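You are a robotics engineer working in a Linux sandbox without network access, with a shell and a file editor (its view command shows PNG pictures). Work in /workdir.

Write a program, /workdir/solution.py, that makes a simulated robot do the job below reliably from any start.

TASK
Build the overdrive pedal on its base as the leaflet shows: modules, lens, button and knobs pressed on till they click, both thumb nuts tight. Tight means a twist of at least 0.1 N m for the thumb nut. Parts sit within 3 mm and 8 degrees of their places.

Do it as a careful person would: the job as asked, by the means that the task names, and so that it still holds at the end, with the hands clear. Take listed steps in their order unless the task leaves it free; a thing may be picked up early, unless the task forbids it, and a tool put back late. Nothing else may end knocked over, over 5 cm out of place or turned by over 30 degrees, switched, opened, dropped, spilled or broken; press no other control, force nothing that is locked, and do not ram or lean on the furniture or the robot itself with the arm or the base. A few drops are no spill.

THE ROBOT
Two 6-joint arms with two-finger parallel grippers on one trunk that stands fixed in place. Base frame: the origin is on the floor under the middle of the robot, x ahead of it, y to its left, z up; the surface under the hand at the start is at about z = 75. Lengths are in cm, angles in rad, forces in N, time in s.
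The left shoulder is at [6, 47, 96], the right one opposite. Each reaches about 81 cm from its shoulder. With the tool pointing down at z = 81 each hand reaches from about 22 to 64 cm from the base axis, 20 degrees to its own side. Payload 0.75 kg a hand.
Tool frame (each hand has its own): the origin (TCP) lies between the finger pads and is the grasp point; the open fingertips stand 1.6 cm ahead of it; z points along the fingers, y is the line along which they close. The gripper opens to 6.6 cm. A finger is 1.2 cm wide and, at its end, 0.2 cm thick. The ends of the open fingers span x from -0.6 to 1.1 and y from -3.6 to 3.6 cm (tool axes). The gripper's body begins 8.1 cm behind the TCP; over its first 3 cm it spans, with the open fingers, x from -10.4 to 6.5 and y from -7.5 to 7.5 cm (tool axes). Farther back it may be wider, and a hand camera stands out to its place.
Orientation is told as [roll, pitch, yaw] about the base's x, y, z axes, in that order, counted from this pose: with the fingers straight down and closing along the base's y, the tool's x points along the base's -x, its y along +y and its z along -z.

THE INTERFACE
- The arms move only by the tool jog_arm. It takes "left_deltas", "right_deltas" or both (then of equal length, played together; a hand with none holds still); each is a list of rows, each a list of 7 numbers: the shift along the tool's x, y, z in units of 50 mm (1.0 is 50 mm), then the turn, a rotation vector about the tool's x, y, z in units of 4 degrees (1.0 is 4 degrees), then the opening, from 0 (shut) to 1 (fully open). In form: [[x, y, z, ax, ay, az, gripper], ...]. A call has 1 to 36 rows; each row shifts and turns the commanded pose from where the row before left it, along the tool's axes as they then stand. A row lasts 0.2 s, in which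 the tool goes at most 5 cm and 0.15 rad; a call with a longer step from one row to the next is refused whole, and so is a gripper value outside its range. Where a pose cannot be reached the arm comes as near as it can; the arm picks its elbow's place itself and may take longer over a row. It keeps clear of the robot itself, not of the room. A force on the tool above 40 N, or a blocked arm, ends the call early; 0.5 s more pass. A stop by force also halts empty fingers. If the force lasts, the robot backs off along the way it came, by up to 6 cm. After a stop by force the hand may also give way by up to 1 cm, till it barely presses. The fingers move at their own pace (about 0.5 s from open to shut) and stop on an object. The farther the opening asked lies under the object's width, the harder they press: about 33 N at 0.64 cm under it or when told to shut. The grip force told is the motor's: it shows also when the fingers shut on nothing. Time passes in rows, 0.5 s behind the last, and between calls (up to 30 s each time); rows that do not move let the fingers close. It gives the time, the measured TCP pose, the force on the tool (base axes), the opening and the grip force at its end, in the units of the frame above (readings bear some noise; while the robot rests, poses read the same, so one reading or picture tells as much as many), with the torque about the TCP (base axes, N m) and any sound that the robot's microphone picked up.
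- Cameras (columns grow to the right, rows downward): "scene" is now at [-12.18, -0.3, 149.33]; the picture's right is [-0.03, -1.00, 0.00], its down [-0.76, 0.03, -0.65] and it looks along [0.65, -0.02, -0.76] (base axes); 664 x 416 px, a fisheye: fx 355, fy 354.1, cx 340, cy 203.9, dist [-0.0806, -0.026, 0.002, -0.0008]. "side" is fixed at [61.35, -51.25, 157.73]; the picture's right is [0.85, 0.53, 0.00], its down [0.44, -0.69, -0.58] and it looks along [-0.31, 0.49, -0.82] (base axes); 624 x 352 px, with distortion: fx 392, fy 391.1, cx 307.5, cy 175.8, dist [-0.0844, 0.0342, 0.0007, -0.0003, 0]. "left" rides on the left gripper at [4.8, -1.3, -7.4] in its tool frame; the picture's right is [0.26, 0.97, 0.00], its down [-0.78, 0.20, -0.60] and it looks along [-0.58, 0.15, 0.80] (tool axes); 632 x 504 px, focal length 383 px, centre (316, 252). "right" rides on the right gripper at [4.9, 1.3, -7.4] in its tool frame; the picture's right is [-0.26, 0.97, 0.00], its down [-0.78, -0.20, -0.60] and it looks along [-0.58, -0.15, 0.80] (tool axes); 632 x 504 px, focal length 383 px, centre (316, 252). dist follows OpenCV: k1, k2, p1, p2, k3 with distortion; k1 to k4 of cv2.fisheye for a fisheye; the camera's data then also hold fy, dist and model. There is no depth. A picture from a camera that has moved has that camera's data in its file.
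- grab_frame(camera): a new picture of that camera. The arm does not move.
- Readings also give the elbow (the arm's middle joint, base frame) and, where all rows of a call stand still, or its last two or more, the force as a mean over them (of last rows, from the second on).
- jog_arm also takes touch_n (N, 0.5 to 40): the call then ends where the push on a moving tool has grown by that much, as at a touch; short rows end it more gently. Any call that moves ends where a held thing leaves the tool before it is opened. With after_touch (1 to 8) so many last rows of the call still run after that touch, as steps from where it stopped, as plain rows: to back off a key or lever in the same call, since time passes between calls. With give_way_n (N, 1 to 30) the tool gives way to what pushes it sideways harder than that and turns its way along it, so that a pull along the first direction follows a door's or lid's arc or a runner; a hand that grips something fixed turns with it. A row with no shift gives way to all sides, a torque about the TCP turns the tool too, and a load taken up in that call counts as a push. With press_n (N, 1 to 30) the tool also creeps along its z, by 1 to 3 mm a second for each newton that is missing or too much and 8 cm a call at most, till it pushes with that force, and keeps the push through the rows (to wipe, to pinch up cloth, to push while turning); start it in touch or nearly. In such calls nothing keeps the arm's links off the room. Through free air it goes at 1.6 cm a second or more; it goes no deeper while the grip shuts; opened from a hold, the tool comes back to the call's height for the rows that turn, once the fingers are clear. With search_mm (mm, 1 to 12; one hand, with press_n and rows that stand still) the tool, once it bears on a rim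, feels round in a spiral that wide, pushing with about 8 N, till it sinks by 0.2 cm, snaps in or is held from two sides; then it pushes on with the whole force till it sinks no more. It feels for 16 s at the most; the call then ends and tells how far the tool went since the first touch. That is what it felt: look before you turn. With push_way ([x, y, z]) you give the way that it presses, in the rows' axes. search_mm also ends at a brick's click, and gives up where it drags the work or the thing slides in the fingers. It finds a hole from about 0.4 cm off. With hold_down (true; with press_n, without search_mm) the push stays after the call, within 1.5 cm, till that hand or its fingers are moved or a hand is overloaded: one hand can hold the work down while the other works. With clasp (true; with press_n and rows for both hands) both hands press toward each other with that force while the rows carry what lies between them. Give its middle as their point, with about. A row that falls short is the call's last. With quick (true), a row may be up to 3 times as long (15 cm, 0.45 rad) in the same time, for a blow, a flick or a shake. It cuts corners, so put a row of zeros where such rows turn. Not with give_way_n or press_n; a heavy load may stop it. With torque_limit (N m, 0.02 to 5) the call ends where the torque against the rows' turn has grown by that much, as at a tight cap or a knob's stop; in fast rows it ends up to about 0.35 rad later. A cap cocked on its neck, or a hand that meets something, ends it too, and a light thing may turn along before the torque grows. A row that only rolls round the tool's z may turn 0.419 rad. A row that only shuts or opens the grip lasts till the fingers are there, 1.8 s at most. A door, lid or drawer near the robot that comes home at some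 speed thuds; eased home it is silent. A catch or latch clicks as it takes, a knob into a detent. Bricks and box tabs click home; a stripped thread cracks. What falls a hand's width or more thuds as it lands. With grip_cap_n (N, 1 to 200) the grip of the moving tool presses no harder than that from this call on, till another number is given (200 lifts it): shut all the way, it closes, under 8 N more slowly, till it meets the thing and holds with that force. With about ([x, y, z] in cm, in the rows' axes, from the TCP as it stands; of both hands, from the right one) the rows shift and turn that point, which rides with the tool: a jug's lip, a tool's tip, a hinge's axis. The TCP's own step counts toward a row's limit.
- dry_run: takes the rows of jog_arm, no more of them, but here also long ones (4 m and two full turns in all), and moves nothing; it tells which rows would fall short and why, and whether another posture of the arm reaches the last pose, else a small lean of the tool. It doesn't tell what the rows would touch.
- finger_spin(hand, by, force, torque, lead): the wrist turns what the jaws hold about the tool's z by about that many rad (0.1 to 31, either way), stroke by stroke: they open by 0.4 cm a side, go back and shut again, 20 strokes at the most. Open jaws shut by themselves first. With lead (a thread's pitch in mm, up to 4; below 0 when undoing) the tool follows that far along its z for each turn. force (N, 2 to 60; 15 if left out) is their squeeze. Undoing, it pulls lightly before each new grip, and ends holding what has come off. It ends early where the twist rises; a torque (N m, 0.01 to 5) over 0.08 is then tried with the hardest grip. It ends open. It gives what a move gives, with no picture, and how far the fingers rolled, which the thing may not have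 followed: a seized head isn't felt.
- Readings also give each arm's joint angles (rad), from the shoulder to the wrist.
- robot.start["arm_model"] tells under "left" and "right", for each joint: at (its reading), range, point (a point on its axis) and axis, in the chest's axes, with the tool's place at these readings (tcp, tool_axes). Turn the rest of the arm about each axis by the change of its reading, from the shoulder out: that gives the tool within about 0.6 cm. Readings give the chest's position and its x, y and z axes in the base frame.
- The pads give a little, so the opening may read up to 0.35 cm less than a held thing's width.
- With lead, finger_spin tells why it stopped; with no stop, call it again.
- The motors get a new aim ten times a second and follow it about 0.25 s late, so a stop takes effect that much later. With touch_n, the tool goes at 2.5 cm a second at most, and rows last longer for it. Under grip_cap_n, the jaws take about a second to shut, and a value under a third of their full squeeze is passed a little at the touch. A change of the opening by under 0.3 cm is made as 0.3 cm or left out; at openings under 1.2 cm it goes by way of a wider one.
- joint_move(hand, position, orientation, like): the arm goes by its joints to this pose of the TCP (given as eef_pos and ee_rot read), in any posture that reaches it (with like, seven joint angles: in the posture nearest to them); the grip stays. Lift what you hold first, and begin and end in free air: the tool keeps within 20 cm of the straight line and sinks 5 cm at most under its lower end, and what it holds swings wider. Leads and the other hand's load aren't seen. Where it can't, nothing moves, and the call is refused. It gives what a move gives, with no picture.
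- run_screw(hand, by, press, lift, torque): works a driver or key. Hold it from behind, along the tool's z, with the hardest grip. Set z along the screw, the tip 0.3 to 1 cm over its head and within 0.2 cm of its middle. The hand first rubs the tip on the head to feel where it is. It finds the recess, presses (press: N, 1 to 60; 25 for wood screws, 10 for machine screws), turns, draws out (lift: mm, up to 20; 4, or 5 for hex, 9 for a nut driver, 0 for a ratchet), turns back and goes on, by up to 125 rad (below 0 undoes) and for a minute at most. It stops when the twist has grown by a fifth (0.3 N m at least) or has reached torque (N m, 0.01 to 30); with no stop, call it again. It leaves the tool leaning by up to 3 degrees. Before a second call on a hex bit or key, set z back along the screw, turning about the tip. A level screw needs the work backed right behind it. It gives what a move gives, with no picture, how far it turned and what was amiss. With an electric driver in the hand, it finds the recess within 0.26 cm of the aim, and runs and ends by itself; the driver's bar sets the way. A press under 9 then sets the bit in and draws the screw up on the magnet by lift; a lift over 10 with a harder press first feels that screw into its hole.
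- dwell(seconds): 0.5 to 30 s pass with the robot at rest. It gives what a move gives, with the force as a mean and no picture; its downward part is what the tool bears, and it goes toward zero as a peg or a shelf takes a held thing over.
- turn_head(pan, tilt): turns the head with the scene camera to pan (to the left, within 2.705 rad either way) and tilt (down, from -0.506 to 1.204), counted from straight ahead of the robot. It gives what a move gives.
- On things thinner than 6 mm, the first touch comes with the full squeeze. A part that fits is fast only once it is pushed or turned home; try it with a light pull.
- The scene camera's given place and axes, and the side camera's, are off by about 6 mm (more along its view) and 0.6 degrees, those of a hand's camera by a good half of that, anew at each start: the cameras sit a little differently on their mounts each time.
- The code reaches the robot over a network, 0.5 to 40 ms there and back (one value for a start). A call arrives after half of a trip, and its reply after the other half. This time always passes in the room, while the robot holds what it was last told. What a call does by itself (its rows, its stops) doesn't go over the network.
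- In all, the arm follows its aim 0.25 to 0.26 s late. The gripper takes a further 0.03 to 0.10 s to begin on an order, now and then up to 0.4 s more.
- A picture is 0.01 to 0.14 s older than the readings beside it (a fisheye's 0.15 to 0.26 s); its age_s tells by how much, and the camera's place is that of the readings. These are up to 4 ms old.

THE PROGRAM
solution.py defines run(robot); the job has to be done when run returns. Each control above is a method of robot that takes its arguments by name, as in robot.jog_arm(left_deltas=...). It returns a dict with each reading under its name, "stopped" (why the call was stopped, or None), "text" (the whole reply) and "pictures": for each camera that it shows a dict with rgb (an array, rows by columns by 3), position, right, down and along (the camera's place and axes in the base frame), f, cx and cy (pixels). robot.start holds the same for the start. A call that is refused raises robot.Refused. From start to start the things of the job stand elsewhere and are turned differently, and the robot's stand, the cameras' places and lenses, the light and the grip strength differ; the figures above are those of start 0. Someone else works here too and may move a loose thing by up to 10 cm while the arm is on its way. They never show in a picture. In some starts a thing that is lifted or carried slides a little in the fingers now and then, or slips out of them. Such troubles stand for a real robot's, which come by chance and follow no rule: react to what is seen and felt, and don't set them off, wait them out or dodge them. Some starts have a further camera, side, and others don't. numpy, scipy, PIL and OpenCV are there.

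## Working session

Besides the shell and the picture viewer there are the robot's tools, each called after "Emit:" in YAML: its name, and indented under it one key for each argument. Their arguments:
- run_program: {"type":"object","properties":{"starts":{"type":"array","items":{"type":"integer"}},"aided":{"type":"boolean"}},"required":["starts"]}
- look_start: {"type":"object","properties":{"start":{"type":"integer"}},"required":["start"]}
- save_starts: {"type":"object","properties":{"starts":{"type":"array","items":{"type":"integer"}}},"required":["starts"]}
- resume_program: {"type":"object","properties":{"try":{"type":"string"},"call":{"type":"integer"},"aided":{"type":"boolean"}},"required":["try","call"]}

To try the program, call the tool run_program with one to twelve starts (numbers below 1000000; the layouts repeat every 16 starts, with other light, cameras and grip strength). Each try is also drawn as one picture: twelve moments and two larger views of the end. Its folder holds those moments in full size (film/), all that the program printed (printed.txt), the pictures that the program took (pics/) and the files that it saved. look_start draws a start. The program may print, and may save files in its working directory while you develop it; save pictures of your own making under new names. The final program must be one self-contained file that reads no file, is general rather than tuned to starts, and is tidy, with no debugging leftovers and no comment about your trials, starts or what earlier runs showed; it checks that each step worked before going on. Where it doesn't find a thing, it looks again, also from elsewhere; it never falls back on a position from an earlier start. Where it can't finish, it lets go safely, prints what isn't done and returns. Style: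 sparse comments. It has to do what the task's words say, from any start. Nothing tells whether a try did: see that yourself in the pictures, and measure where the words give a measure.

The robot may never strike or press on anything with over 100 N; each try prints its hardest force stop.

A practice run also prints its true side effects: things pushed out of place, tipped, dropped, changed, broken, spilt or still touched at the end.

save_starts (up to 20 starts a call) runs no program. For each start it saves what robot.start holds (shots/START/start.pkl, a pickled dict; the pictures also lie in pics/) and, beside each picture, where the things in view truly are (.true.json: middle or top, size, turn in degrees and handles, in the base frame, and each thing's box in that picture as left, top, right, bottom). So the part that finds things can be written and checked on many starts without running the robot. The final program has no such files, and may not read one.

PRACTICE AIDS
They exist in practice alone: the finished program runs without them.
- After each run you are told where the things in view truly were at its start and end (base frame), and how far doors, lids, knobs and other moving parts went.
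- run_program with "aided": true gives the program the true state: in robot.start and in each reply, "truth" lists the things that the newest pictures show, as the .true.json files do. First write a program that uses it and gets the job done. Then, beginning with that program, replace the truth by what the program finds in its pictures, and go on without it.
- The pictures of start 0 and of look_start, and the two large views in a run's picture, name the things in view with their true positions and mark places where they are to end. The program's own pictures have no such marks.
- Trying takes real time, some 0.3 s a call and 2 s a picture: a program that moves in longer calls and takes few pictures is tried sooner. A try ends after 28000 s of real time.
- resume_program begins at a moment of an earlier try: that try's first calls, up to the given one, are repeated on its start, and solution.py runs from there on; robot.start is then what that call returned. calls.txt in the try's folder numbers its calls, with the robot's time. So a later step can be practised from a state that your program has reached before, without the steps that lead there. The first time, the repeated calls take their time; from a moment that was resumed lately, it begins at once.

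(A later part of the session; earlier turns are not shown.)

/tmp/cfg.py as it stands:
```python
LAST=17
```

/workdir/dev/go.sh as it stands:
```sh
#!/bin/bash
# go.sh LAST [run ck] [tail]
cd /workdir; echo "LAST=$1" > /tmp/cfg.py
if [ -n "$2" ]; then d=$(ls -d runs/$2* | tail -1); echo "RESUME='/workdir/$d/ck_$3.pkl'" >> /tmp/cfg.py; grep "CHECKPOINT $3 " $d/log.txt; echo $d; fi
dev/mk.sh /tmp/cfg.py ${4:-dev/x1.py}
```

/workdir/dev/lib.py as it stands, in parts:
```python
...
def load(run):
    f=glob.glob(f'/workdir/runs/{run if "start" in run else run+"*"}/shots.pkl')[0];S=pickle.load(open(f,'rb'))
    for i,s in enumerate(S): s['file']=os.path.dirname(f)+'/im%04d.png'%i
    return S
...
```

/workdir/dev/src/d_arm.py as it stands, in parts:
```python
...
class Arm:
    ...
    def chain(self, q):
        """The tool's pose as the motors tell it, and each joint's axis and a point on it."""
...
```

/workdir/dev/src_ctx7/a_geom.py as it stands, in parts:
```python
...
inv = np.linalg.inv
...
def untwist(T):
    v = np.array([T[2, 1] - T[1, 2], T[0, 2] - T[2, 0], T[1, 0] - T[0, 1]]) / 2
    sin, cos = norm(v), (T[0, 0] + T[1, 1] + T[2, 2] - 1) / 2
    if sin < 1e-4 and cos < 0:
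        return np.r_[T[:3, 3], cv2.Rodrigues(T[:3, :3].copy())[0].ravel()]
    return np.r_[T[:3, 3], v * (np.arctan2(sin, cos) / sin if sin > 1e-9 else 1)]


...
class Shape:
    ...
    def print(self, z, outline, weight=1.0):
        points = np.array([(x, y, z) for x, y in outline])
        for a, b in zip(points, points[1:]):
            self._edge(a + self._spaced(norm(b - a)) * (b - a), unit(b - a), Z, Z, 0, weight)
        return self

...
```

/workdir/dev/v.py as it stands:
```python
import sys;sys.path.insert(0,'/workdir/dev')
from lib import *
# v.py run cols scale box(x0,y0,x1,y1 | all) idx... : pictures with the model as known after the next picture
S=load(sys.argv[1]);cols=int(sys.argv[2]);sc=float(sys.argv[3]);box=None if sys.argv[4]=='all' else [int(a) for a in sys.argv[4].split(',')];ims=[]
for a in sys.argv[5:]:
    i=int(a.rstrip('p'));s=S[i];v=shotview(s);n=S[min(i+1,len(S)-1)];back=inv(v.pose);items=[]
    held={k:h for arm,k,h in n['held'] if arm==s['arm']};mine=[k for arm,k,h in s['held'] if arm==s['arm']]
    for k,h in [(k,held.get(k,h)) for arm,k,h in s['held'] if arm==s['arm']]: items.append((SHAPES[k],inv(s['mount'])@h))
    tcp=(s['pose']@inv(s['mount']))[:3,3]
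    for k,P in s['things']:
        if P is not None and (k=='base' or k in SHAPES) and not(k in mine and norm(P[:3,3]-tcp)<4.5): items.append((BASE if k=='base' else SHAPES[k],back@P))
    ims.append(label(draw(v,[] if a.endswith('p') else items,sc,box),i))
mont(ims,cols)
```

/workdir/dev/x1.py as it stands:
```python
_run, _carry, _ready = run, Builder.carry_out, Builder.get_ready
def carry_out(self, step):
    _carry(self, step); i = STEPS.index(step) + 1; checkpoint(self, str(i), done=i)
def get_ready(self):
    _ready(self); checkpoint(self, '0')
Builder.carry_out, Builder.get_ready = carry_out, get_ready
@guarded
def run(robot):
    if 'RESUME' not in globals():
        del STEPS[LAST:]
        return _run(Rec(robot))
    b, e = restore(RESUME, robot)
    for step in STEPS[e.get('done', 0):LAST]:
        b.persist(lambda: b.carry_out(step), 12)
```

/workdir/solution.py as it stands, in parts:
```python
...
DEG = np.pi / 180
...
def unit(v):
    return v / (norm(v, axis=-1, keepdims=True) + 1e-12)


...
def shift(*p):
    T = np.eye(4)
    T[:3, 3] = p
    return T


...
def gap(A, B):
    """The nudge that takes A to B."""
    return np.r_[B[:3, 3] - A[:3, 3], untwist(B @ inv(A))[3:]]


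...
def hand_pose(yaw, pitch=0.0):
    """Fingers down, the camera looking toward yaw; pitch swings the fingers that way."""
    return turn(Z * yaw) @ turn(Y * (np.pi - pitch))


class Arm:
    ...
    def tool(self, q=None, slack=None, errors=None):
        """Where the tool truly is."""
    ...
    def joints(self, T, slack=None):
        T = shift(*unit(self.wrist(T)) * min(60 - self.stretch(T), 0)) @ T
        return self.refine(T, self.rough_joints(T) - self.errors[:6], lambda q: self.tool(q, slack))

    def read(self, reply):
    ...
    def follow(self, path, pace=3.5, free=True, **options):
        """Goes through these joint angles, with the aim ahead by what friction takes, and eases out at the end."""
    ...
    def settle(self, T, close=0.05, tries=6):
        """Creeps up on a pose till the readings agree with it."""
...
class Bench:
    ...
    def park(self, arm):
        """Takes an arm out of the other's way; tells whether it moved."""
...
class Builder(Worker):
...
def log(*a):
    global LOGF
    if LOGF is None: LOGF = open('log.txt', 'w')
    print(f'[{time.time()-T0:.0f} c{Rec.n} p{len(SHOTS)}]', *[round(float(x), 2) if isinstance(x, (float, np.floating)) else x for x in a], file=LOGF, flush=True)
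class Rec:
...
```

```bash
cd /workdir; for d in runs/036_* runs/037_*; do awk -v d=$(basename $d) '/ move /{m=$0} /PECK/{n++; s=s"\n   "substr($0,index($0,"PECK")+5,95)} /CHECKPOINT|TROUBLE/{if(n>=6&&n<=14&&!(d~/start26|start20/)){print d,substr(m,index(m,"move"),140),s}; n=0;s=""}' $d/log.txt; done | sed 's/  */ /g' | head -150
```

```text
037_start31 move nut left final 1.51 (46.8,-2.4) yaw -46 pitch 22 st 56.5 -> (42.3,24.6) yaw -30 pitch 23 st 35.4 w 1.67 open 2.9 hold [0.44 0. 1.42] 
 [0. 0.] [0. 0. 0.] [ 1.5 -0.88 -0.22 -0.21 -0.45 0.16] ('T', [42.8, 24.4, 82.3], -103.0, 2) [
 [0. 0.] [-1.35 0.79 0. ] [-0.26 0.6 -0.95 -0.17 -0.52 0.18] ('T', [42.7, 24.6, 82.2], -10
 [0. 0.] [-1.2 0.45 0. ] [-0.11 -0.11 -0.94 -0.07 -0.4 0.23] ('T', [42.7, 24.5, 82.2], -10
 [0. 0.] [-1.16 0.5 0. ] [-0.25 -0.22 -0.23 -0.21 -0.53 0.27] ('T', [42.7, 24.5, 82.3], -10
 [0.8 0. ] [-1.06 0.59 0. ] [ 1.11 -0.38 -0.16 -0.22 -0.5 0.21] ('T', [42.8, 24.5, 82.3], -
 [0. 0.8] [-1.18 0.74 0. ] [ 0.19 0.2 -0.74 -0.24 -0.62 0.23] ('T', [42.7, 24.6, 82.2], -
 [-0.8 0. ] [-1.26 0.98 0. ] [-1.42 0.13 -2.12 -0.06 -0.47 0.1 ] ('T', [42.6, 24.5, 82.0],
037_start37 move knob right final 1.62 (47.4,-20.7) yaw 29 pitch 23 st 41.4 -> (42.0,6.9) yaw 61 pitch 23 st 57.4 w 1.68 open 2.9 hold [0.4 0. 1.27] 
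 [0. 0.] [0. 0. 0.] [ 4.4 0.19 0.37 0.12 -0.69 -0.54] ('T', [43.2, 6.4, 82.6], -59.0, 1) [-0
 [0. 0.] [-3.6 -0.17 0. ] [ 1.38 -2.02 0.27 -0.16 -0.53 -0.42] ('T', [42.9, 6.2, 82.6], -59.
 [0. 0.] [-4.37 0.97 0. ] [ 0.13 -0.4 -0.54 -0.05 -0.73 -0.56] ('T', [42.8, 6.4, 82.5], -59.
 [0. 0.] [-4.43 1.13 0. ] [ 1.03 -1.08 0.34 -0.33 -0.49 -0.44] ('T', [42.8, 6.3, 82.6], -59.
 [0.8 0. ] [-4.84 1.57 0. ] [ 2.69 0.31 0.44 0.13 -0.9 -0.51] ('T', [43.0, 6.4, 82.6], -5
 [0. 0.8] [-5.59 1.44 0. ] [-0.69 -0.39 -5.64 -0.5 -0.87 -0.44] ('T', [42.7, 6.4, 82.0], -5
037_start37 move knob right final 0.35 (49.6,-31.2) yaw 31 pitch 8 st 43.8 -> (42.3,0.4) yaw 46 pitch 7 st 57.5 w 1.68 open 2.9 hold [0.37 0. 1.18] (' 
 [0. 0.] [0. 0. 0.] [ 4.68 -2.16 0.02 -0.08 -1.02 -0.55] ('T', [42.7, 3.0, 81.4], 109.0, 0) [-0
 [0. 0.] [-3.6 1.95 0. ] [ 1.15 -1.52 -0.06 -0.39 -0.82 -0.5 ] ('T', [42.7, 3.0, 81.4], 109.
 [0. 0.] [-4.24 2.8 0. ] [ 0.57 -1.42 -0.03 -0.52 -0.56 -0.39] ('T', [42.7, 3.0, 81.4], 109.
 [0. 0.] [-4.48 3.39 0. ] [ 0.82 -0.17 -0.33 -0.32 -0.8 -0.5 ] ('T', [42.7, 3.0, 81.4], 109.
 [0.8 0. ] [-4.81 3.45 0. ] [ 2.48 0.5 0.17 -0.07 -0.95 -0.58] ('T', [42.7, 3.0, 81.4], 10
 [0. 0.8] [-5.48 3.25 0. ] [ 0.9 1.24 0.12 -0.29 -0.81 -0.41] ('T', [42.7, 3.0, 81.4], 10
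 [-0.8 0. ] [-5.84 3.08 0. ] [-0.55 -0.23 -0.96 -0.38 -0.59 -0.44] ('T', [42.7, 3.0, 81.4], 
 [-0. -0.8] [-5.94 3.17 0. ] [ 0.49 -0.69 -0.52 -0.28 -0.8 -0.53] ('T', [42.7, 3.0, 81.4], 
 [1.32 0.72] [-6.13 3.13 0. ] [ 2.12 0.48 0.11 -0.38 -0.67 -0.55] ('T', [42.7, 3.0, 81.4], 
 [0.04 1.5 ] [-6.45 3.22 0. ] [ 0.34 0.49 -0.9 -0.7 -0.35 -0.85] ('T', [42.8, 3.0, 81.4], 
 [-1.28 0.78] [-6.57 3.62 0. ] [-0.18 1. -0.59 -0.47 -0.32 -0.57] ('T', [42.8, 3.0, 81.4]
 [-1.32 -0.72] [-7.01 3.54 0. ] [ 0.04 0.06 -2.93 -0.47 -0.43 -0.68] ('T', [42.7, 3.0, 81.4]
```

```bash
cd /workdir; dev/S 037 | cut -c1-700 | grep -v "^$" | head -40
```

```text
== 037_start20
0: p0; 1: lf p1; 2: lf p1 reg1; 3: rs lf p1 v0.76/2.06; 4: lf p1 ease3; 5: rs ls lf p1; 6: rs ls lf ls ls lf p2 |the yellow module did not click ; 7: rs rf p1; 8: lf p1; 9: lf p1 reg1; 
  END [2758  lf  |the cover did not go in  |no free way for the left arm  |no free way for the left arm  |no free way for the left arm  |no free way for the left arm  |no free way for the left arm  |no free way for the left arm  |no free way for the left arm  |no free way for the left arm  |no free way for the left arm  |no free way for the left arm  |no free way for the left arm  |no free way for the left arm  |no free way for the left arm  |no free way for the left arm 
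== 037_start22
0: p0; 1: lf p1 ease5; 2: lf p1 ease5; 3: rs lf p1; 4: lf p1 ease4; 5: rs ls lf p1; 6: rs lf ls ls lf p2 |the yellow module did not click ; 7: rs ls lf ls ls lf p2 |the blue module did not click ; 8: ls lf p1; 9: lf p2 ease3; 10: lf p2; 11: rs lf p1 str10; 12: rf p1 str23; 13: rf p3; 14: rs lf p2; 15: rs lf p2; 16: rs lf lf p2 reg1 |the knob was not caught ; 17: rf p3; 
  END [3503  
== 037_start23
0: p0; 1: lf p1; 2: lf p1; 3: rs lf p1; 4: lf p1; 5: rs lf p1; 6: ls lf p1; 7: ls lf ls ls lf p2 |the blue module did not click ; 8: lf p1 ease3; 9: lf lf p2 ease3 |the short spacer went missing ; 10: lf p1; 11: lf p3 ease8 str10; 12: rf p1 str10; 13: rf p2; 14: lf p1; 15: lf p3 reg1; 16: lf p2; 17: rs lf p2 reg1; 
  END [2660  
== 037_start25
0: p0; 1: lf p1 ease8; 2: lf lf p1 |the long spacer went missing ; 3: rs lf p1; 4: lf p1; 5: rs ls lf p1; 6: rs lf p1; 
  END [1063  rs  |no grip reaches the blue module  |no grip reaches the blue module  |no grip reaches the blue module  |no grip reaches the blue module  |no grip reaches the blue module  |no grip reaches the blue module  |no grip reaches the blue module  |no grip reaches the blue module  |no grip reaches the blue module  |no grip reaches the blue module  |no grip reaches the blue module  |no grip reaches the blue module 
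== 037_start26
0: p0; 1: lf p1; 2: rf p2 ease10; 3: rf p1; 4: rf p2 ease4; 5: rs lf rs rs lf p2 |the red module did not click ; 6: rs lf p1; 7: rs rf rs rs rf p2 |the blue module did not click ; 8: lf p1; 
  END [6964  ls rf rf rf rf rf rf rf rf rf rf rf rf  |the short spacer did not go in  |the short spacer did not go in  |the right arm was stopped on its way |the short spacer did not go in  |the short spacer did not go in  |the short spacer did not go in  |the short spacer did not go in  |the short spacer did not go in  |the short spacer did not go in  |the short spacer did not go in  |the short spacer did not go in  |the short spacer did not go in 
== 037_start27
0: p0; 1: lf p1; 2: lf p5; 3: rf p1; 4: rf p1 ease7; 5: rs lf p1; 6: rs lf p1; 7: rf p1; 8: lf p1; 9: rf p1; 10: lf p1; 11: rf p2 str10; 12: rf p2 str10; 13: rf p2; 14: rf p1; 15: rf p2; 16: rf p2; 17: rf p2; 
  END [2327  
== 037_start29
0: p0; 1: lf p1; 2: lf p1; 3: rs lf p1; 4: lf p2 ease4; 5: rs lf ls rs lf p2 |the red module did not click ; 6: rs lf ls rs lf p2 |the yellow module did not click ; 7: rs rs lf ls rs lf p2 |the blue module did not click ; 8: lf p1; 9: lf p1; 10: lf p1; 11: lf p2 str10; 12: rf p1 str18; 13: rf p1; 14: rf p2; 15: lf p2; 16: rf p3; 17: rf rf p2 |the knob went missing ; 
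  END [3806  
== 037_start30
0: p0; 1: lf p1; 2: ls ls rf p1; 3: rf p1; 4: rf p2; 5: rs lf p1; 6: rs lf ls ls lf p2 |the yellow module did not click ; 7: rs rs rf ls ls rf p2 |the blue module did not click ; 8: lf p1; 9: lf p1; 10: lf p1 reg2; 11: rf p1 str10; 12: rf p1 str10; 13: rf p2; 14: rf p2; 15: rf p3; 16: rf p2; 17: rf p2; 
  END [2977  
== 037_start31
0: p0; 1: lf p1 ease6; 2: lf p2; 3: rs lf p1; 4: lf p1 ease3; 5: rs ls lf p1; 6: rs lf p1; 7: rs lf p1; 8: lf p1 v0.86/2.01; 9: lf p1 ease2; 10: lf lf p1 |the cover went missing ; 11: lf p7 str10; 12: rf p3 str10; 13: rf p1; 14: rs lf p1; 15: lf p3; 16: lf p1; 17: rs rs lf p2 |the knob was not caught ; 
  END [2660  
== 037_start37
0: p0; 1: lf p1; 2: lf p1; 3: rf rf p1 |the battery went missing ; 4: lf p2; 5: rs lf ls ls lf p2 |the red module did not click ; 6: rs lf p1; 7: rs rf p1; 8: lf p2; 9: ls ls rf p1 ease5 |the left arm was stopped on its way ; 10: lf p1 v0.93/2.25; 11: rf p1 str10; 12: rf p3 str10; 13: rf p3; 14: rf p3; 15: rf p6; 16: rf p2; 17: rf p12; 
  END [2945  
```

```bash
cd /workdir; cat dev/mk.sh; cp solution.py dev/sol_037b.py; cat > dev/x2.py <<'E'
@guarded
def run(robot):
    b = Builder(Rec(robot)); arm = b.arms[1]
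    b.park(b.arms[0])
    T = shift(42.3, 0.4, 88) @ hand_pose(46 * DEG, 7 * DEG)
    arm.follow([arm.joints(T)]); arm.settle(T)
    def show(tag): log(tag, gap(T, arm.tool()) * np.repeat((10, 1e3), 3), ((arm.aim - arm.q) * 1e3).round())
    def raw(rows):
        arm.read(b.robot.jog_arm(right_deltas=[[float(v) for v in r] + [1.0] for r in rows]))
    aside = 0.18 * unit(np.cross(Z, T[:3, 3] - arm.shoulder))
    show('start')
    for n in range(12):
        way = [shift(0, 0, 0.9) @ arm.tool(), shift(*aside + Z * 0.65) @ T, *(shift(0, 0, h) @ T for h in (0.45, 0.2, -0.4))]
        arm.follow([arm.joints(P) for P in way], 0.12, free=False)
        show('A')
    z = np.array([0, 0, 1.0, 0, 0, 0]); x = np.array([1.0, 0, 0, 0, 0, 0]); w = np.array([0, 0, 0, 0, 1.0, 0])
    for n in range(10):
        raw([-0.2 * z, -0.2 * z, 0.1 * z, 0.1 * z, 0.1 * z, 0.1 * z]); show('B')
    for n in range(10):
        raw([-0.2 * z, -0.2 * z - 30 * 0.0004 * x] + [0.4 / 30 * z + 0.0004 * x] * 30); show('C')
    for n in range(10):
        raw([-0.2 * z, -0.2 * z - 30 * 0.004 * w] + [0.4 / 30 * z + 0.004 * w] * 30); show('D')
    for n in range(10):
        raw([-0.2 * z, -0.2 * z] + [0.1 * z] * 4 + [0 * z]); show('E')
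    for n in range(10):
        raw([-0.2 * z, -0.2 * z]); raw([0.1 * z] * 3 + [0.07 * z, 0.03 * z]); show('F')
E
dev/go.sh 17 "" "" dev/x2.py
```

```text
#!/bin/bash
cd /workdir; cat dev/src/*.py dev/devhead.py "$@" > solution.py; python -m py_compile solution.py && wc -l solution.py
2200 solution.py
```

Emit:
run_program:
  starts: [0]
  aided: true

```text
start 0: the program ran to its end; ended at 284 s after 80 calls; force stops 0; side effects: none; picture: runs/038_start0/film.png
truly, at the start (base frame, cm): block battery middle [35.0, -25.1, 76.7], turned -85.0 degrees; long spacer middle [34.1, 17.0, 76.8], turned 104.0 degrees; long spacer middle [40.4, 36.5, 76.8], turned 125.0 degrees; pedal circuit board middle [52.0, 5.0, 78.8], turned -90.0 degrees; short spacer middle [37.0, 15.4, 76.7], turned -59.0 degrees; short spacer middle [46.1, 34.3, 76.7], turned -54.0 degrees; pedal cover middle [51.8, 30.5, 78.2], turned -90.0 degrees; tone module middle [53.4, -18.2, 76.5], turned 93.0 degrees; tone module middle [53.8, -21.0, 76.6], turned -96.0 degrees; tone module middle [44.3, -25.2, 76.5], turned 1.0 degrees; thumb nut middle [44.2, -15.0, 76.5], turned -47.0 degrees; thumb nut middle [53.7, -14.7, 76.5], turned 18.0 degrees; lamp lens middle [42.5, -19.2, 76.4], turned -23.0 degrees; foot button middle [44.3, -31.6, 76.5], turned 173.0 degrees; pedal knob middle [49.5, -10.4, 76.8], turned 159.0 degrees; pedal knob middle [48.5, -15.8, 76.8], turned 88.0 degrees
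truly, at the end (base frame, cm): block battery middle [35.0, -25.1, 76.7], turned -85.0 degrees; long spacer middle [34.1, 17.0, 76.8], turned 104.0 degrees; long spacer middle [40.4, 36.5, 76.8], turned 125.0 degrees; pedal circuit board middle [52.0, 5.0, 78.8], turned -90.0 degrees; short spacer middle [37.0, 15.4, 76.7], turned -59.0 degrees; short spacer middle [46.1, 34.3, 76.7], turned -54.0 degrees; pedal cover middle [51.8, 30.5, 78.2], turned -90.0 degrees; tone module middle [53.4, -18.2, 76.5], turned 93.0 degrees; tone module middle [53.8, -21.0, 76.6], turned -96.0 degrees; tone module middle [44.3, -25.2, 76.5], turned 1.0 degrees; thumb nut middle [44.2, -15.0, 76.5], turned -47.0 degrees; thumb nut middle [53.7, -14.7, 76.5], turned 18.0 degrees; lamp lens middle [42.5, -19.2, 76.4], turned -23.0 degrees; foot button middle [44.3, -31.6, 76.5], turned 173.0 degrees; pedal knob middle [49.5, -10.4, 76.8], turned 159.0 degrees; pedal knob middle [48.5, -15.8, 76.8], turned 88.0 degrees
164 s; cpu 2 MB 95
```

```bash
cd /workdir; cut -d']' -f2- runs/038_start0/log.txt | sed 's/  */ /g'
```

```text
 start [-0.13 0.02 1.22 1.22 -1.15 1.65] [-4. -8. -2. 3. -4. 5.]
 A [ -2.01 -1.74 -6.72 -10.15 8.69 5.94] [ -4. -12. 7. 1. -12. 3.]
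 A [ 0.49 -0.17 -6.08 -4.95 3.59 9.46] [ -4. -20. 25. 1. -17. 5.]
 A [-0.62 -0.49 -6.18 -3.72 2.67 6.8 ] [ -5. -13. 10. 1. -8. 5.]
 A [ 0.25 -1.23 -5.97 -6.09 2.9 4.28] [ -4. -15. 14. 3. -13. 5.]
 A [ 0.08 -0.65 -4.74 -1.04 2.71 3.38] [ -4. -11. 12. 2. -9. 4.]
 A [ 0.03 -0.74 -3.38 2.73 -1.36 2.98] [-4. -3. 0. 1. -1. 3.]
 A [ 0.64 -0.2 -3.35 3.76 -2.39 5.48] [-4. -6. 6. 1. -2. 6.]
 A [-0.38 -1.77 -6.99 -8.28 6.48 6.75] [ -3. -15. 12. 1. -14. 8.]
 A [ 1.35 -0.9 -5.57 1.07 -0.18 6.46] [ -2. -11. 8. 0. -3. 9.]
 A [-0.2 -1.4 -6.33 -7.17 5.5 7.24] [ -4. -15. 14. 1. -15. 8.]
 A [ -0.01 -1.58 -10. -7.24 3.83 6.36] [ -4. -16. 3. 2. -2. 7.]
 A [ 0.7 -1.19 -8.03 -5.3 6.18 7.32] [ -2. -19. 17. 1. -12. 10.]
 B [ 0.48 -1.89 -9.15 -8.28 8.78 7.31] [ -2. -20. 15. 1. -13. 10.]
 B [ 0.55 -1.9 -8. -7.49 8.17 7.3 ] [ -1. -19. 16. 1. -15. 10.]
 B [ 0.97 -3.38 -7.13 -9.89 11.51 4.68] [ 1. -17. 17. -0. -21. 10.]
 B [ 1.14 -3.29 -6.83 -9.5 11.22 4.68] [ 1. -18. 18. -0. -21. 10.]
 B [ 2.23 -1.92 -6.06 -2.89 6.69 3.85] [ 1. -19. 22. -1. -16. 10.]
 B [ 1.9 -2.55 -6.07 -5.47 7.57 3.71] [ 1. -17. 19. 0. -18. 9.]
 B [ 1.82 -2.44 -6.92 -5.47 7.56 3.73] [ 1. -18. 18. 0. -15. 9.]
 B [ 1.09 -3.59 -11.41 -9.5 11.19 3.75] [ 1. -19. 4. -0. -7. 10.]
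 B [ 2.58 -1.54 -5.43 -0.26 4.45 3.87] [ 1. -17. 21. -1. -13. 10.]
 B [ 1.64 -2.89 -6.53 -6.88 8.95 3.72] [ 1. -17. 18. -0. -18. 10.]
 C [ 2.25 -2.24 -7.23 -5.49 9. 3.83] [ 2. -22. 25. -1. -19. 10.]
 C [ 3.04 -1.35 -6.31 -0.68 4.74 2.86] [ 2. -21. 26. -0. -14. 9.]
 C [ 3.54 -0.93 -10.2 -6.68 9.97 2.79] [ 2. -37. 45. -1. -25. 10.]
 C [ 4.15 -1.15 -10.21 -4.42 8.04 2.32] [ 3. -35. 39. -1. -19. 10.]
 C [ 5.08 0.02 -10.5 -2.96 6.76 2.32] [ 3. -42. 53. -1. -23. 10.]
 C [ 5.8 0.97 -8.76 2.24 3.62 1.96] [ 3. -42. 57. -1. -22. 10.]
 C [ 6.45 1.65 -10.76 0.42 3.92 1.82] [ 3. -51. 69. -1. -26. 10.]
 C [ 6.71 1.82 -10.75 -0.38 4.52 1.3 ] [ 3. -55. 76. -1. -30. 9.]
 C [ 6.49 1.62 -14.47 -3.74 7.46 0.79] [ 3. -61. 75. -1. -28. 9.]
 C [ 7.21 2.39 -14.77 -4.94 8.39 0.73] [ 4. -70. 93. -1. -38. 9.]
 D [ 7.05 2.46 -17.82 -9.8 13.45 1.16] [ 4. -82. 105. -2. -46. 10.]
 D [ 7.33 2.72 -19.13 -4.56 8.89 1.27] [ 4. -75. 87. -1. -28. 10.]
 D [ 7.33 2.28 -21.87 -10.48 11.94 0.63] [ 4. -83. 95. -0. -33. 9.]
 D [ 8.13 3.22 -19.58 -8.26 10.73 1.15] [ 4. -88. 111. -1. -43. 10.]
 D [ 7.72 2.94 -20.6 -9.44 11.62 1.15] [ 4. -87. 106. -1. -40. 10.]
 D [ 7.42 2.71 -21.58 -14.74 17.62 0.6 ] [ 4. -96. 122. -2. -54. 10.]
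 D [ 8.32 3.04 -21.94 -15.46 18.33 -0.43] [ 5. -105. 137. -2. -62. 9.]
 D [ 8.8 3.11 -23.87 -17.24 17.85 -0.04] [ 5. -110. 141. -1. -62. 10.]
 D [ 9.02 3.34 -25.99 -20.29 21.22 -0.1 ] [ 5. -121. 155. -2. -70. 10.]
 D [ 8.8 3.42 -27.22 -22.91 23.5 -0.63] [ 5. -126. 162. -2. -75. 9.]
 E [ 9. 3.59 -28.51 -22.24 24.2 -0.02] [ 5. -129. 163. -3. -73. 11.]
 E [ 8.82 3.24 -26.9 -25.89 26.11 -0.69] [ 5. -132. 175. -2. -86. 10.]
 E [ 7.13 1.57 -39.53 -34.25 34.65 -0.18] [ 5. -138. 144. -4. -61. 10.]
 E [ 8.57 3.28 -27.98 -23.11 26.28 -0.06] [ 5. -128. 162. -4. -76. 11.]
 E [ 9.51 4.43 -25.15 -18.22 22.13 -0.04] [ 5. -129. 174. -4. -79. 11.]
 E [ 8.73 3.55 -29.75 -21.94 25.37 -0.04] [ 5. -128. 158. -4. -69. 11.]
 E [ 9.14 4.2 -27.52 -20.5 24.03 -0.04] [ 5. -131. 170. -4. -77. 10.]
 E [ 9.87 4.95 -23.14 -17.52 21.44 -0.07] [ 5. -132. 187. -4. -88. 11.]
 E [ 8.55 3.34 -32.79 -24.94 27.97 -0.55] [ 5. -134. 159. -4. -68. 10.]
 E [ 9.7 4.77 -26.68 -18.23 22.14 -0.04] [ 5. -132. 176. -4. -78. 11.]
 F [ 9.38 4.38 -29.19 -20.51 24.04 -0.04] [ 5. -134. 171. -4. -74. 11.]
 F [ 8.77 3.58 -28.42 -20.88 24.34 0.47] [ 5. -126. 157. -4. -69. 11.]
 F [ 7.87 2.45 -32.27 -25.69 28.58 0.46] [ 5. -126. 145. -4. -63. 11.]
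 F [ 9.64 4.82 -24.18 -15. 20.47 0.6 ] [ 5. -125. 170. -4. -76. 11.]
 F [ 9.93 5.02 -22.55 -15.32 20.16 0.51] [ 5. -128. 181. -4. -84. 11.]
 F [ 8.74 3.47 -30.96 -23.16 26.24 -0.04] [ 5. -131. 159. -4. -69. 11.]
 F [ 9.03 3.87 -27.66 -21.64 24.99 -0.06] [ 5. -131. 169. -4. -78. 11.]
 F [ 7.57 1.99 -31.62 -29.46 31.78 -0.09] [ 6. -129. 154. -4. -74. 11.]
 F [ 9.16 4.05 -25.73 -20.18 23.65 0.44] [ 5. -129. 172. -4. -80. 11.]
 F [ 7.88 2.39 -34.61 -27.98 30.48 -0.05] [ 6. -132. 149. -4. -64. 11.]
```

```bash
cd /workdir; cat > dev/x2.py <<'E'
@guarded
def run(robot):
    b = Builder(Rec(robot)); arm = b.arms[1]
    def raw(rows):
        arm.read(b.robot.jog_arm(right_deltas=[[float(v) for v in r] + [1.0] for r in rows]))
    log(b.robot.dry_run(right_deltas=[[0.0012, 0, 0, 0, 0, 0, 1]] * 36)['text'])
    for i, values in ((1, (0.0008, 0.0012, -0.0028, 0.0032, -0.0052)), (5, (0.001, 0.0015, -0.0035, 0.004, 0.0065, -0.0115)), (2, (0.0008, 0.0012))):
        for v in values:
            e = np.eye(6)[i]
            raw([e * np.sign(v) * (0.1 if i < 3 else 0.5)] * 2)
            A = arm.chain(arm.q)[0]
            for _ in range(5): raw([e * v] * 36)
            d = untwist(inv(A) @ arm.chain(arm.q)[0]) * np.repeat((10, 1 / DEG), 3)
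            log(i, str(v), 'asked', v * 180 * (50 if i < 3 else 4), 'got', d)
E
dev/go.sh 17 "" "" dev/x2.py
```

```text
2188 solution.py
```

Emit:
run_program:
  starts: [0]
  aided: true

```text
start 0: the program ran to its end; ended at 513 s after 79 calls; force stops 0; side effects: none; picture: runs/039_start0/film.png
truly, at the start (base frame, cm): block battery middle [35.0, -25.1, 76.7], turned -85.0 degrees; long spacer middle [34.1, 17.0, 76.8], turned 104.0 degrees; long spacer middle [40.4, 36.5, 76.8], turned 125.0 degrees; pedal circuit board middle [52.0, 5.0, 78.8], turned -90.0 degrees; short spacer middle [37.0, 15.4, 76.7], turned -59.0 degrees; short spacer middle [46.1, 34.3, 76.7], turned -54.0 degrees; pedal cover middle [51.8, 30.5, 78.2], turned -90.0 degrees; tone module middle [53.4, -18.2, 76.5], turned 93.0 degrees; tone module middle [53.8, -21.0, 76.6], turned -96.0 degrees; tone module middle [44.3, -25.2, 76.5], turned 1.0 degrees; thumb nut middle [44.2, -15.0, 76.5], turned -47.0 degrees; thumb nut middle [53.7, -14.7, 76.5], turned 18.0 degrees; lamp lens middle [42.5, -19.2, 76.4], turned -23.0 degrees; foot button middle [44.3, -31.6, 76.5], turned 173.0 degrees; pedal knob middle [49.5, -10.4, 76.8], turned 159.0 degrees; pedal knob middle [48.5, -15.8, 76.8], turned 88.0 degrees
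truly, at the end (base frame, cm): block battery middle [35.0, -25.1, 76.7], turned -85.0 degrees; long spacer middle [34.1, 17.0, 76.8], turned 104.0 degrees; long spacer middle [40.4, 36.5, 76.8], turned 125.0 degrees; pedal circuit board middle [52.0, 5.0, 78.8], turned -90.0 degrees; short spacer middle [37.0, 15.4, 76.7], turned -59.0 degrees; short spacer middle [46.1, 34.3, 76.7], turned -54.0 degrees; pedal cover middle [51.8, 30.5, 78.2], turned -90.0 degrees; tone module middle [53.4, -18.2, 76.5], turned 93.0 degrees; tone module middle [53.8, -21.0, 76.6], turned -96.0 degrees; tone module middle [44.3, -25.2, 76.5], turned 1.0 degrees; thumb nut middle [44.2, -15.0, 76.5], turned -47.0 degrees; thumb nut middle [53.7, -14.7, 76.5], turned 18.0 degrees; lamp lens middle [42.5, -19.2, 76.4], turned -23.0 degrees; foot button middle [44.3, -31.6, 76.5], turned 173.0 degrees; pedal knob middle [49.5, -10.4, 76.8], turned 159.0 degrees; pedal knob middle [48.5, -15.8, 76.8], turned 88.0 degrees
332 s; cpu 2 MB 94
```

```bash
cd /workdir; cut -d']' -f2- runs/039_start0/log.txt | sed 's/  */ /g' | cut -c1-400
```

```text
 < dry_run {} None every row is in reach
 every row is in reach
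 1 0.0008 asked 7.2 got [-0.17 2.89 -0.85 -0.11 -0.15 -0.14]
 1 0.0012 asked 10.8 got [-1.06 19.23 -0.95 0.07 -0.07 0.06]
 1 -0.0028 asked -25.2 got [ -0.08 -18.35 -1.94 -0.16 -0.07 -0.03]
 1 0.0032 asked 28.8 got [-1.04 36.65 0.36 0.12 -0.04 0.06]
 1 -0.0052 asked -46.8 got [ -0.91 -55.12 -0.76 -0.23 0.02 0.03]
 5 0.001 asked 0.72 got [ 0.36 -1.96 -2.02 -0.12 -0.18 0.23]
 5 0.0015 asked 1.08 got [-0.9 1.26 -2.62 -0.4 -0.27 1.72]
 5 -0.0035 asked -2.52 got [ 0.42 -0.3 -1.1 -0.03 0.06 -1.75]
 5 0.004 asked 2.88 got [-0.01 0.16 -0.1 -0.23 0.1 3.7 ]
 5 0.0065 asked 4.68 got [ 0.36 0.96 0.19 -0.19 -0.04 5.04]
 5 -0.0115 asked -8.28 got [-0.5 0. -0.26 -0. -0.15 -9.05]
 2 0.0008 asked 7.2 got [ 0.71 -0.75 2.2 0.16 0.18 -0.09]
 2 0.0012 asked 10.8 got [ 0.96 -0.75 19.11 0.04 0.12 -0.11]
```

```bash
cd /workdir; grep -h "at its end\|out of reach" runs/03[4-7]*/log.txt | cut -c1-330 | sed 's/^\[[^]]*\]//' | sort | uniq -c | sort -rn | head -20; python - <<'E'
import pickle,glob,numpy as np
for f in sorted(glob.glob('/workdir/runs/03[67]*/moves.pkl')):
    M=pickle.load(open(f,'rb'))
    if M: print(f[14:26],np.round(np.max([m[3] for m in M],0),2),np.round(np.min([m[3] for m in M],0),2))
st=pickle.load(open('/workdir/shots/0/start.pkl','rb'));print(st['arm_model']['right']['range'])
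E
```

```text
      3    < jog_arm {} None left hand out of reach, approached as far as the arm can: row 34 (row 34: the arm would meet the robot's body; short by 1.8 cm and 0.0 rad)
      2    < jog_arm {} None left hand out of reach, approached as far as the arm can: row 33 (row 33: the arm would meet the robot's body; short by 1.8 cm and 0.0 rad)
      2    < jog_arm {} None left hand out of reach, approached as far as the arm can: row 33 (row 33: the arm would meet the robot's body; short by 1.4 cm and 0.0 rad)
      2    < jog_arm {} None left hand out of reach, approached as far as the arm can: row 33 (row 33: the arm would meet the robot's body; short by 0.3 cm and 0.0 rad)
      1    < jog_arm {} None right hand out of reach, approached as far as the arm can: row 9 (row 9: joint 2 at its end (1 is at the shoulder); short by 0.4 cm and 0.0 rad)
      1    < jog_arm {} None right hand out of reach, approached as far as the arm can: row 13 (row 13: joint 2 at its end (1 is at the shoulder); short by 0.8 cm and 0.0 rad)
      1    < jog_arm {} None left hand out of reach, approached as far as the arm can: row 34 (row 34: the arm would meet the robot's body; short by 1.9 cm and 0.0 rad)
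      1    < jog_arm {} None left hand out of reach, approached as far as the arm can: row 33 (row 33: the arm would meet the robot's body; short by 0.4 cm and 0.0 rad)
036_start19/ [1.32 1.06 2.38 1.51 1.74 2.72] [ 0.18 -0.3   0.73 -1.68  0.31 -2.46]
036_start20/ [1.12 0.96 2.19 0.53 1.7  2.45] [ 0.12 -0.29  0.85 -0.72  0.51 -1.59]
036_start22/ [1.17 1.03 2.2  0.99 1.62 2.6 ] [-0.05 -0.3   0.75 -0.97  0.35 -1.67]
036_start23/ [1.28 0.94 2.24 0.19 1.57 2.69] [ 0.27 -0.3   0.83 -0.94  0.32 -1.63]
036_start24/ [1.27 1.02 2.2  1.38 1.82 2.54] [ 0.16 -0.3   0.8  -1.52  0.31 -2.88]
036_start28/ [1.18 1.07 2.27 1.36 1.71 2.51] [-0.04 -0.3   0.68 -1.58  0.31 -1.86]
037_start20/ [1.15 1.05 2.37 1.49 1.77 2.45] [ 0.12 -0.29  0.8  -1.64  0.31 -2.54]
037_start22/ [1.19 1.1  2.22 1.55 1.6  2.63] [-0.05 -0.31  0.55 -1.64  0.35 -2.51]
037_start23/ [1.31 1.05 2.26 1.66 1.62 2.7 ] [-0.14 -0.3   0.79 -0.94  0.32 -2.75]
037_start25/ [1.3  1.07 2.25 1.15 1.85 2.7 ] [-0.14 -0.29  0.77 -1.6   0.35 -1.68]
037_start26/ [1.38 1.24 2.23 1.65 1.91 2.57] [ 0.07 -0.3   0.34 -1.35  0.33 -2.76]
037_start27/ [1.29 1.04 2.19 1.38 1.72 2.48] [ 0.08 -0.3   0.73 -0.88  0.32 -2.54]
037_start29/ [1.33 1.07 2.21 1.62 1.78 2.64] [-0.04 -0.3   0.6  -1.64  0.34 -2.87]
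037_start30/ [1.32 1.04 2.33 1.33 1.82 2.69] [ 0.18 -0.31  0.74 -1.73  0.3  -2.51]
037_start31/ [1.32 1.05 2.45 1.2  1.7  2.68] [-0.16 -0.31  0.81 -1.57  0.23 -1.9 ]
037_start37/ [1.36 1.04 2.25 1.67 1.75 2.55] [ 0.19 -0.29  0.54 -1.43  0.34 -2.7 ]
[[-3.05433, 3.05433], [-1.81514, 1.22173], [0.0, 0.0], [0.03491, 3.10669], [-3.05433, 3.05433], [-1.8326, 2.19911], [-3.05433, 3.05433]]
```

```bash
cd /workdir; W=250 dev/L 037_start20 | awk '/CHECKPOINT 9/{p=1} p' | head -24; grep -l "meet the robot" runs/03*/log.txt; ls runs/037_start20/ | grep -v "^im" | head -30
```

```text
[1443 c606 p211] CHECKPOINT 9 call 606
[1443 c606 p211] move cover left final 0.72 (59.3,33.7) yaw 13 pitch 15 st 50.4 -> (47.8,4.4) yaw -90 pitch 15 st 56.2 w 5.8 open 6.6 hold [1.03 0. 3.48] ('T', [58.9, 34.1, 78.2], 14.0, 0)
[1450 c609 p212] sight cover 1.03 [-1.16 0.92 0.19 0.31 -0.11 -0.17] 0.15
[1452 c611 p213] sight cover 1.05 [-0.05 0.08 0.15 0.02 -0.01 0.02] 0.15
[1458 c618 p213] at grip [-0.96 0.78 -0.24 0.25 0.23 0.04]
[1459 c619 p213] gripped 5.74 5.8 32.9 [-0.45 0.13 -0.19 0.11 0.09 -0.13]
[1462 c621 p214] gauge cover 0.9 274.15 [-0.55 0.04 -0.15 0.08 -0.08 -0.24] width 5.74
[1504 c623 p214] watcher at [ 49.23 -10.22 89.41] 95.0 35.0 3.26
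[1506 c625 p216] locate [0.18 0.16] [275. 232.] 0.18 [ 6. 364.] moved [-0.41 0.73 0.11] hold [ 0.86 0.09 0.18 0.11 -0.42 0.78]
[1506 c625 p216] REGAUGE cover 0.19 [ 6.65 -0. -2.45 -0. 7.9 0. ] ('T', [50.5, 7.6, 85.5], -81.0, 22)
[1507 c625 p216] locate [0.19 0.16] [275. 231.] 0.18 [ 10. 369.] moved [0.14 0.28 0.05] hold [ 0.31 0.19 -0.07 0.13 -0.27 0.38]
[1507 c625 p216] near [27.68 30.33 68.05 0.89 -1.07 3.33] ('T', [50.5, 7.6, 85.5], -81.0, 22)
[1531 c628 p218] locate [0.17 0.17] [275. 230.] 0.18 [ 31. 376.] moved [-0.16 0.2 0.24] hold [ 0.02 0.08 -0.16 0.05 -0.14 -0.07]
[1532 c628 p218] REGAUGE cover 0.19 [ 6.74 0. -1.68 -0. 9.88 0. ] ('T', [50.5, 7.6, 85.0], -81.0, 23)
[1532 c628 p218] locate [0.17 0.17] [275. 228.] 0.19 [ 33. 374.] moved [-0.28 0.15 0.12] hold [ 0.19 -0.05 -0.19 0.42 -0.16 -0.22]
[1532 c628 p218] near [28.33 30.72 63.65 0.9 -0.58 3.72] ('T', [50.5, 7.6, 85.0], -81.0, 23)
[1561 c631 p220] locate [0.33 0.13] [277. 224.] 0.22 [122. 343.] moved [ 0.24 -0.67 -0.22] hold [-0.55 -0.04 0.42 -0.05 -0.89 -0.24]
[1561 c631 p220] REGAUGE cover 0.27 [-0. 0. -0. -0. 0. 0.] ('T', [50.9, 7.7, 81.9], -80.0, 7)
[1562 c631 p220] locate [0.35 0.13] [277. 223.] 0.23 [123. 338.] moved [-0.26 -0.63 0.14] hold [-0.71 -0.21 -0.02 0.19 0.12 -0.19]
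[1611 c635 p222] locate [0.2 0.18] [278. 206.] 0.21 [151. 335.] moved [ 0.22 -0.12 -0.17] hold [-0.1 -0.1 0.3 -0.06 -0.23 0.04]
[1611 c635 p222] REGAUGE cover 0.24 [-2.41 -0. 0.57 0. -5.93 -0. ] ('T', [51.1, 7.7, 80.7], -81.0, 1)
[1612 c635 p222] locate [0.21 0.18] [277. 207.] 0.21 [152. 337.] moved [ 0.01 -0.08 -0.01] hold [-0.12 -0.17 0.08 0.12 0.02 0.12]
[1612 c635 p222] PECK [0. 0.] [0. 0. 0.] [34.26 30.19 3.43 0.03 -1.38 4.33] ('T', [51.1, 7.7, 80.7], -81.0, 1) [2.5 8.7 6.1]
[1672 c639 p224] locate [0.19 0.19] [278. 210.] 0.2 [156. 342.] moved [-0.09 -0.41 -0.01] hold [-0.44 -0.06 0.03 -0.03 -0.49 -0.01]
runs/034_start5/log.txt
runs/035_start0/log.txt
runs/037_start37/log.txt
calls.txt
ck_0.pkl
ck_1.pkl
ck_2.pkl
ck_3.pkl
ck_4.pkl
ck_5.pkl
ck_6.pkl
ck_7.pkl
ck_8.pkl
ck_9.pkl
film
film.png
log.txt
moves.pkl
pics
printed.txt
shots.pkl
solution.py
```

```bash
cd /workdir; python dev/v.py 037_start20 3 0.6 all 211 213 214 215 2>&1 | tail -2; grep -B3 -A3 "meet the robot" runs/037_start37/log.txt | cut -c1-260; python - <<'E'
from PIL import Image
import glob
f=sorted(glob.glob('/workdir/shots/4/pics/*scene*.png'))+sorted(glob.glob('/workdir/shots/4/pics/*side*.png'))
print(f)
ims=[Image.open(x) for x in f]
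W=sum(i.width for i in ims);m=Image.new('RGB',(W,max(i.height for i in ims)));x=0
for i in ims:m.paste(i,(x,0));x+=i.width
m.save('/tmp/b.png')
E
```

```text
[1372 c539 p198]   at grip [-0.15  0.08 -0.14 -0.07  0.09  0.17]
[1373 c540 p198]   gripped 1.13 1.2 33.2 [-0.39 -0.07 -0.27 -0.13  0.18  0.16]
[1376 c542 p199]   gauge short spacer 0.79 46.38 [-0.05 -0.04 -1.01  0.09  0.38  0.09] width 1.13
[1398 c543 p199]   < jog_arm {} None left hand out of reach, approached as far as the arm can: row 33 (row 33: the arm would meet the robot's body; short by 1.8 cm and 0.0 rad)
[1398 c543 p199] TROUBLE the left arm was stopped on its way 
[1407 c545 p200]   gauge short spacer 0.75 46.35 [ 0.11  0.01 -0.3  -0.02  0.13 -0.02] width 1.13
[1411 c548 p200]   set down [ 0.04  1.08 -0.99 -0.2   0.26  0.02]
['/workdir/shots/4/pics/000_scene.png', '/workdir/shots/4/pics/000_side.png']
```

View /tmp/a.png

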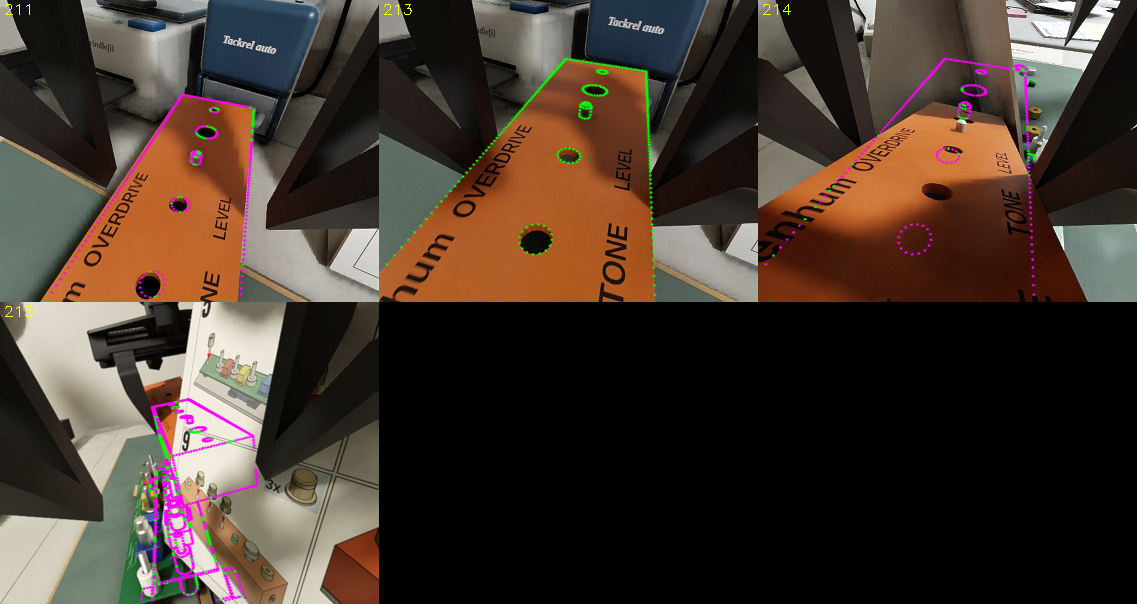

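View /tmp/b.png

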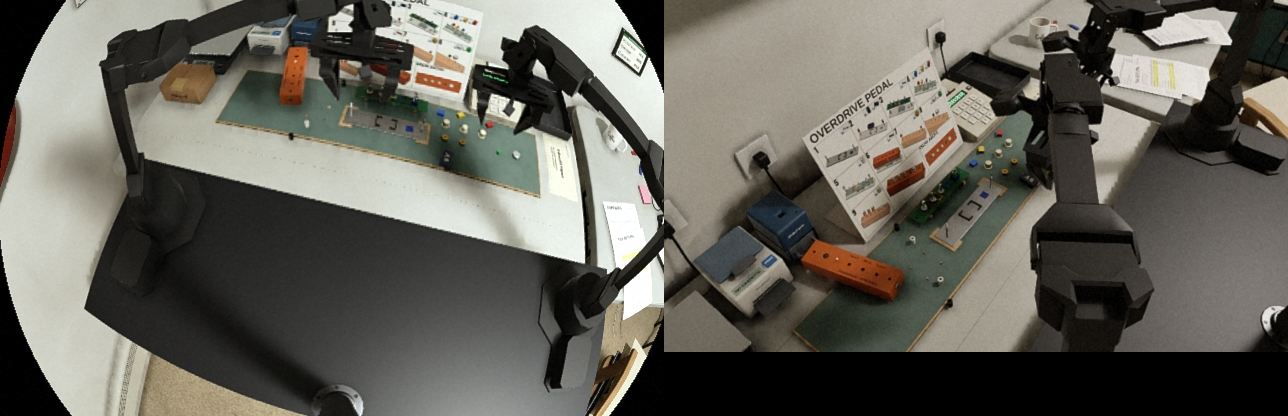

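```bash
cd /workdir; W=250 dev/L 037_start37 | awk '/CHECKPOINT 8/{p=1} p' | grep "move\|TROUBLE\|out of" | head -6; for r in 034_start5 035_start0; do W=250 dev/L $r | grep "move\|meet the robot" | grep -B1 -m2 "meet the"; done; python - <<'E'
import pickle,numpy as np
np.set_printoptions(precision=2,suppress=True,linewidth=200)
S=pickle.load(open('/workdir/runs/037_start37/shots.pkl','rb'))
for i in (198,199,200): print(S[i]['arm'],S[i]['q'],S[i]['pose'][:3,3],S[i]['other'][0][:3,3])
E
```

```text
[1359 c530 p196] move short spacer left stage 6.11 (55.8,14.9) yaw -6 pitch 45 st 47.3 -> (33.4,3.8) yaw -150 pitch -45 st 52.7 w 1.2 open 2.4 hold [0.36 0. 1.57] ('T', [57.5, 13.9, 75.6], 84.0, 90)
[1398 c543 p199] < jog_arm {} None left hand out of reach, approached as far as the arm can: row 33 (row 33: the arm would meet the robot's body; short by 1.8 cm and 0.0 rad)
[1398 c543 p199] TROUBLE the left arm was stopped on its way 
[1416 c550 p200] move short spacer left stage 6.34 (55.9,14.7) yaw -6 pitch 45 st 47.5 -> (33.7,-13.5) yaw 135 pitch -45 st 53.7 w 1.2 open 2.4 hold [0.36 0. 1.57] ('T', [57.6, 13.8, 75.6], 82.0, 90)
[1455 c570 p204] move short spacer right final 0.01 (34.9,-14.4) yaw 45 pitch 0 st 43.6 -> (42.4,-8.5) yaw 76 pitch 0 st 53.1 w 1.2 open 2.4 hold [0.36 0. 1.05] ('T', [35.2, -15.2, 76.7], -66.0, 180)
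[1480 c584 p209] locate [0.76 0.28] [36. 2.] 0.79 [232. 662.] moved [1.07 0.45 0.66] hold [ 0.03 -0.05 -0.07 -0.04 -0.1 0. ]
[1765 c651 p251] move short spacer left stage 2.83 (55.8,14.9) yaw -6 pitch 45 st 47.4 -> (34.1,-0.5) yaw -165 pitch -45 st 53.3 w 1.2 open 2.4 hold [0.36 0. 1.57] ('T', [57.5, 13.9, 75.6], 84.0, 90)
[1790 c663 p254] < jog_arm {} None left hand out of reach, approached as far as the arm can: row 33 (row 33: the arm would meet the robot's body; short by 1.8 cm and 0.0 rad)
[1813 c670 p255] move short spacer left stage 2.83 (55.6,14.5) yaw -5 pitch 45 st 47.6 -> (34.1,-0.5) yaw -165 pitch -45 st 53.3 w 1.2 open 2.4 hold [0.36 0. 1.57] ('T', [57.4, 13.6, 75.6], 83.0, 90)
[1838 c685 p258] < jog_arm {} None left hand out of reach, approached as far as the arm can: row 34 (row 34: the arm would meet the robot's body; short by 1.8 cm and 0.0 rad)
[0 c0 p0] down 12 10 [12. 10. 84.] left hand would fall short: row 21, 22, 23, 24, 25, 26, 27, 28, 29, 30, 31, 32, 33, 34 (row 21: the arm would meet the robot's body; short by 0.6 cm a
[0 c0 p0] down 17 10 [17. 10. 84.] left hand would fall short: row 21, 22, 23, 24, 25, 26, 27, 28, 29, 30, 31, 32, 33, 34 (row 21: the arm would meet the robot's body; short by 0.6 cm a
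left [ 0.72  0.77  1.54 -1.29  0.37  1.75] [47.18 14.35 80.55] [ 31.01 -39.88  96.63]
left [ 0.73  0.79  1.54 -1.33  0.36  1.79] [46.89 14.14 79.54] [ 31.01 -39.88  96.63]
left [ 0.73  0.75  1.54 -1.25  0.38  1.7 ] [47.17 14.07 81.72] [ 31.01 -39.88  96.63]
```

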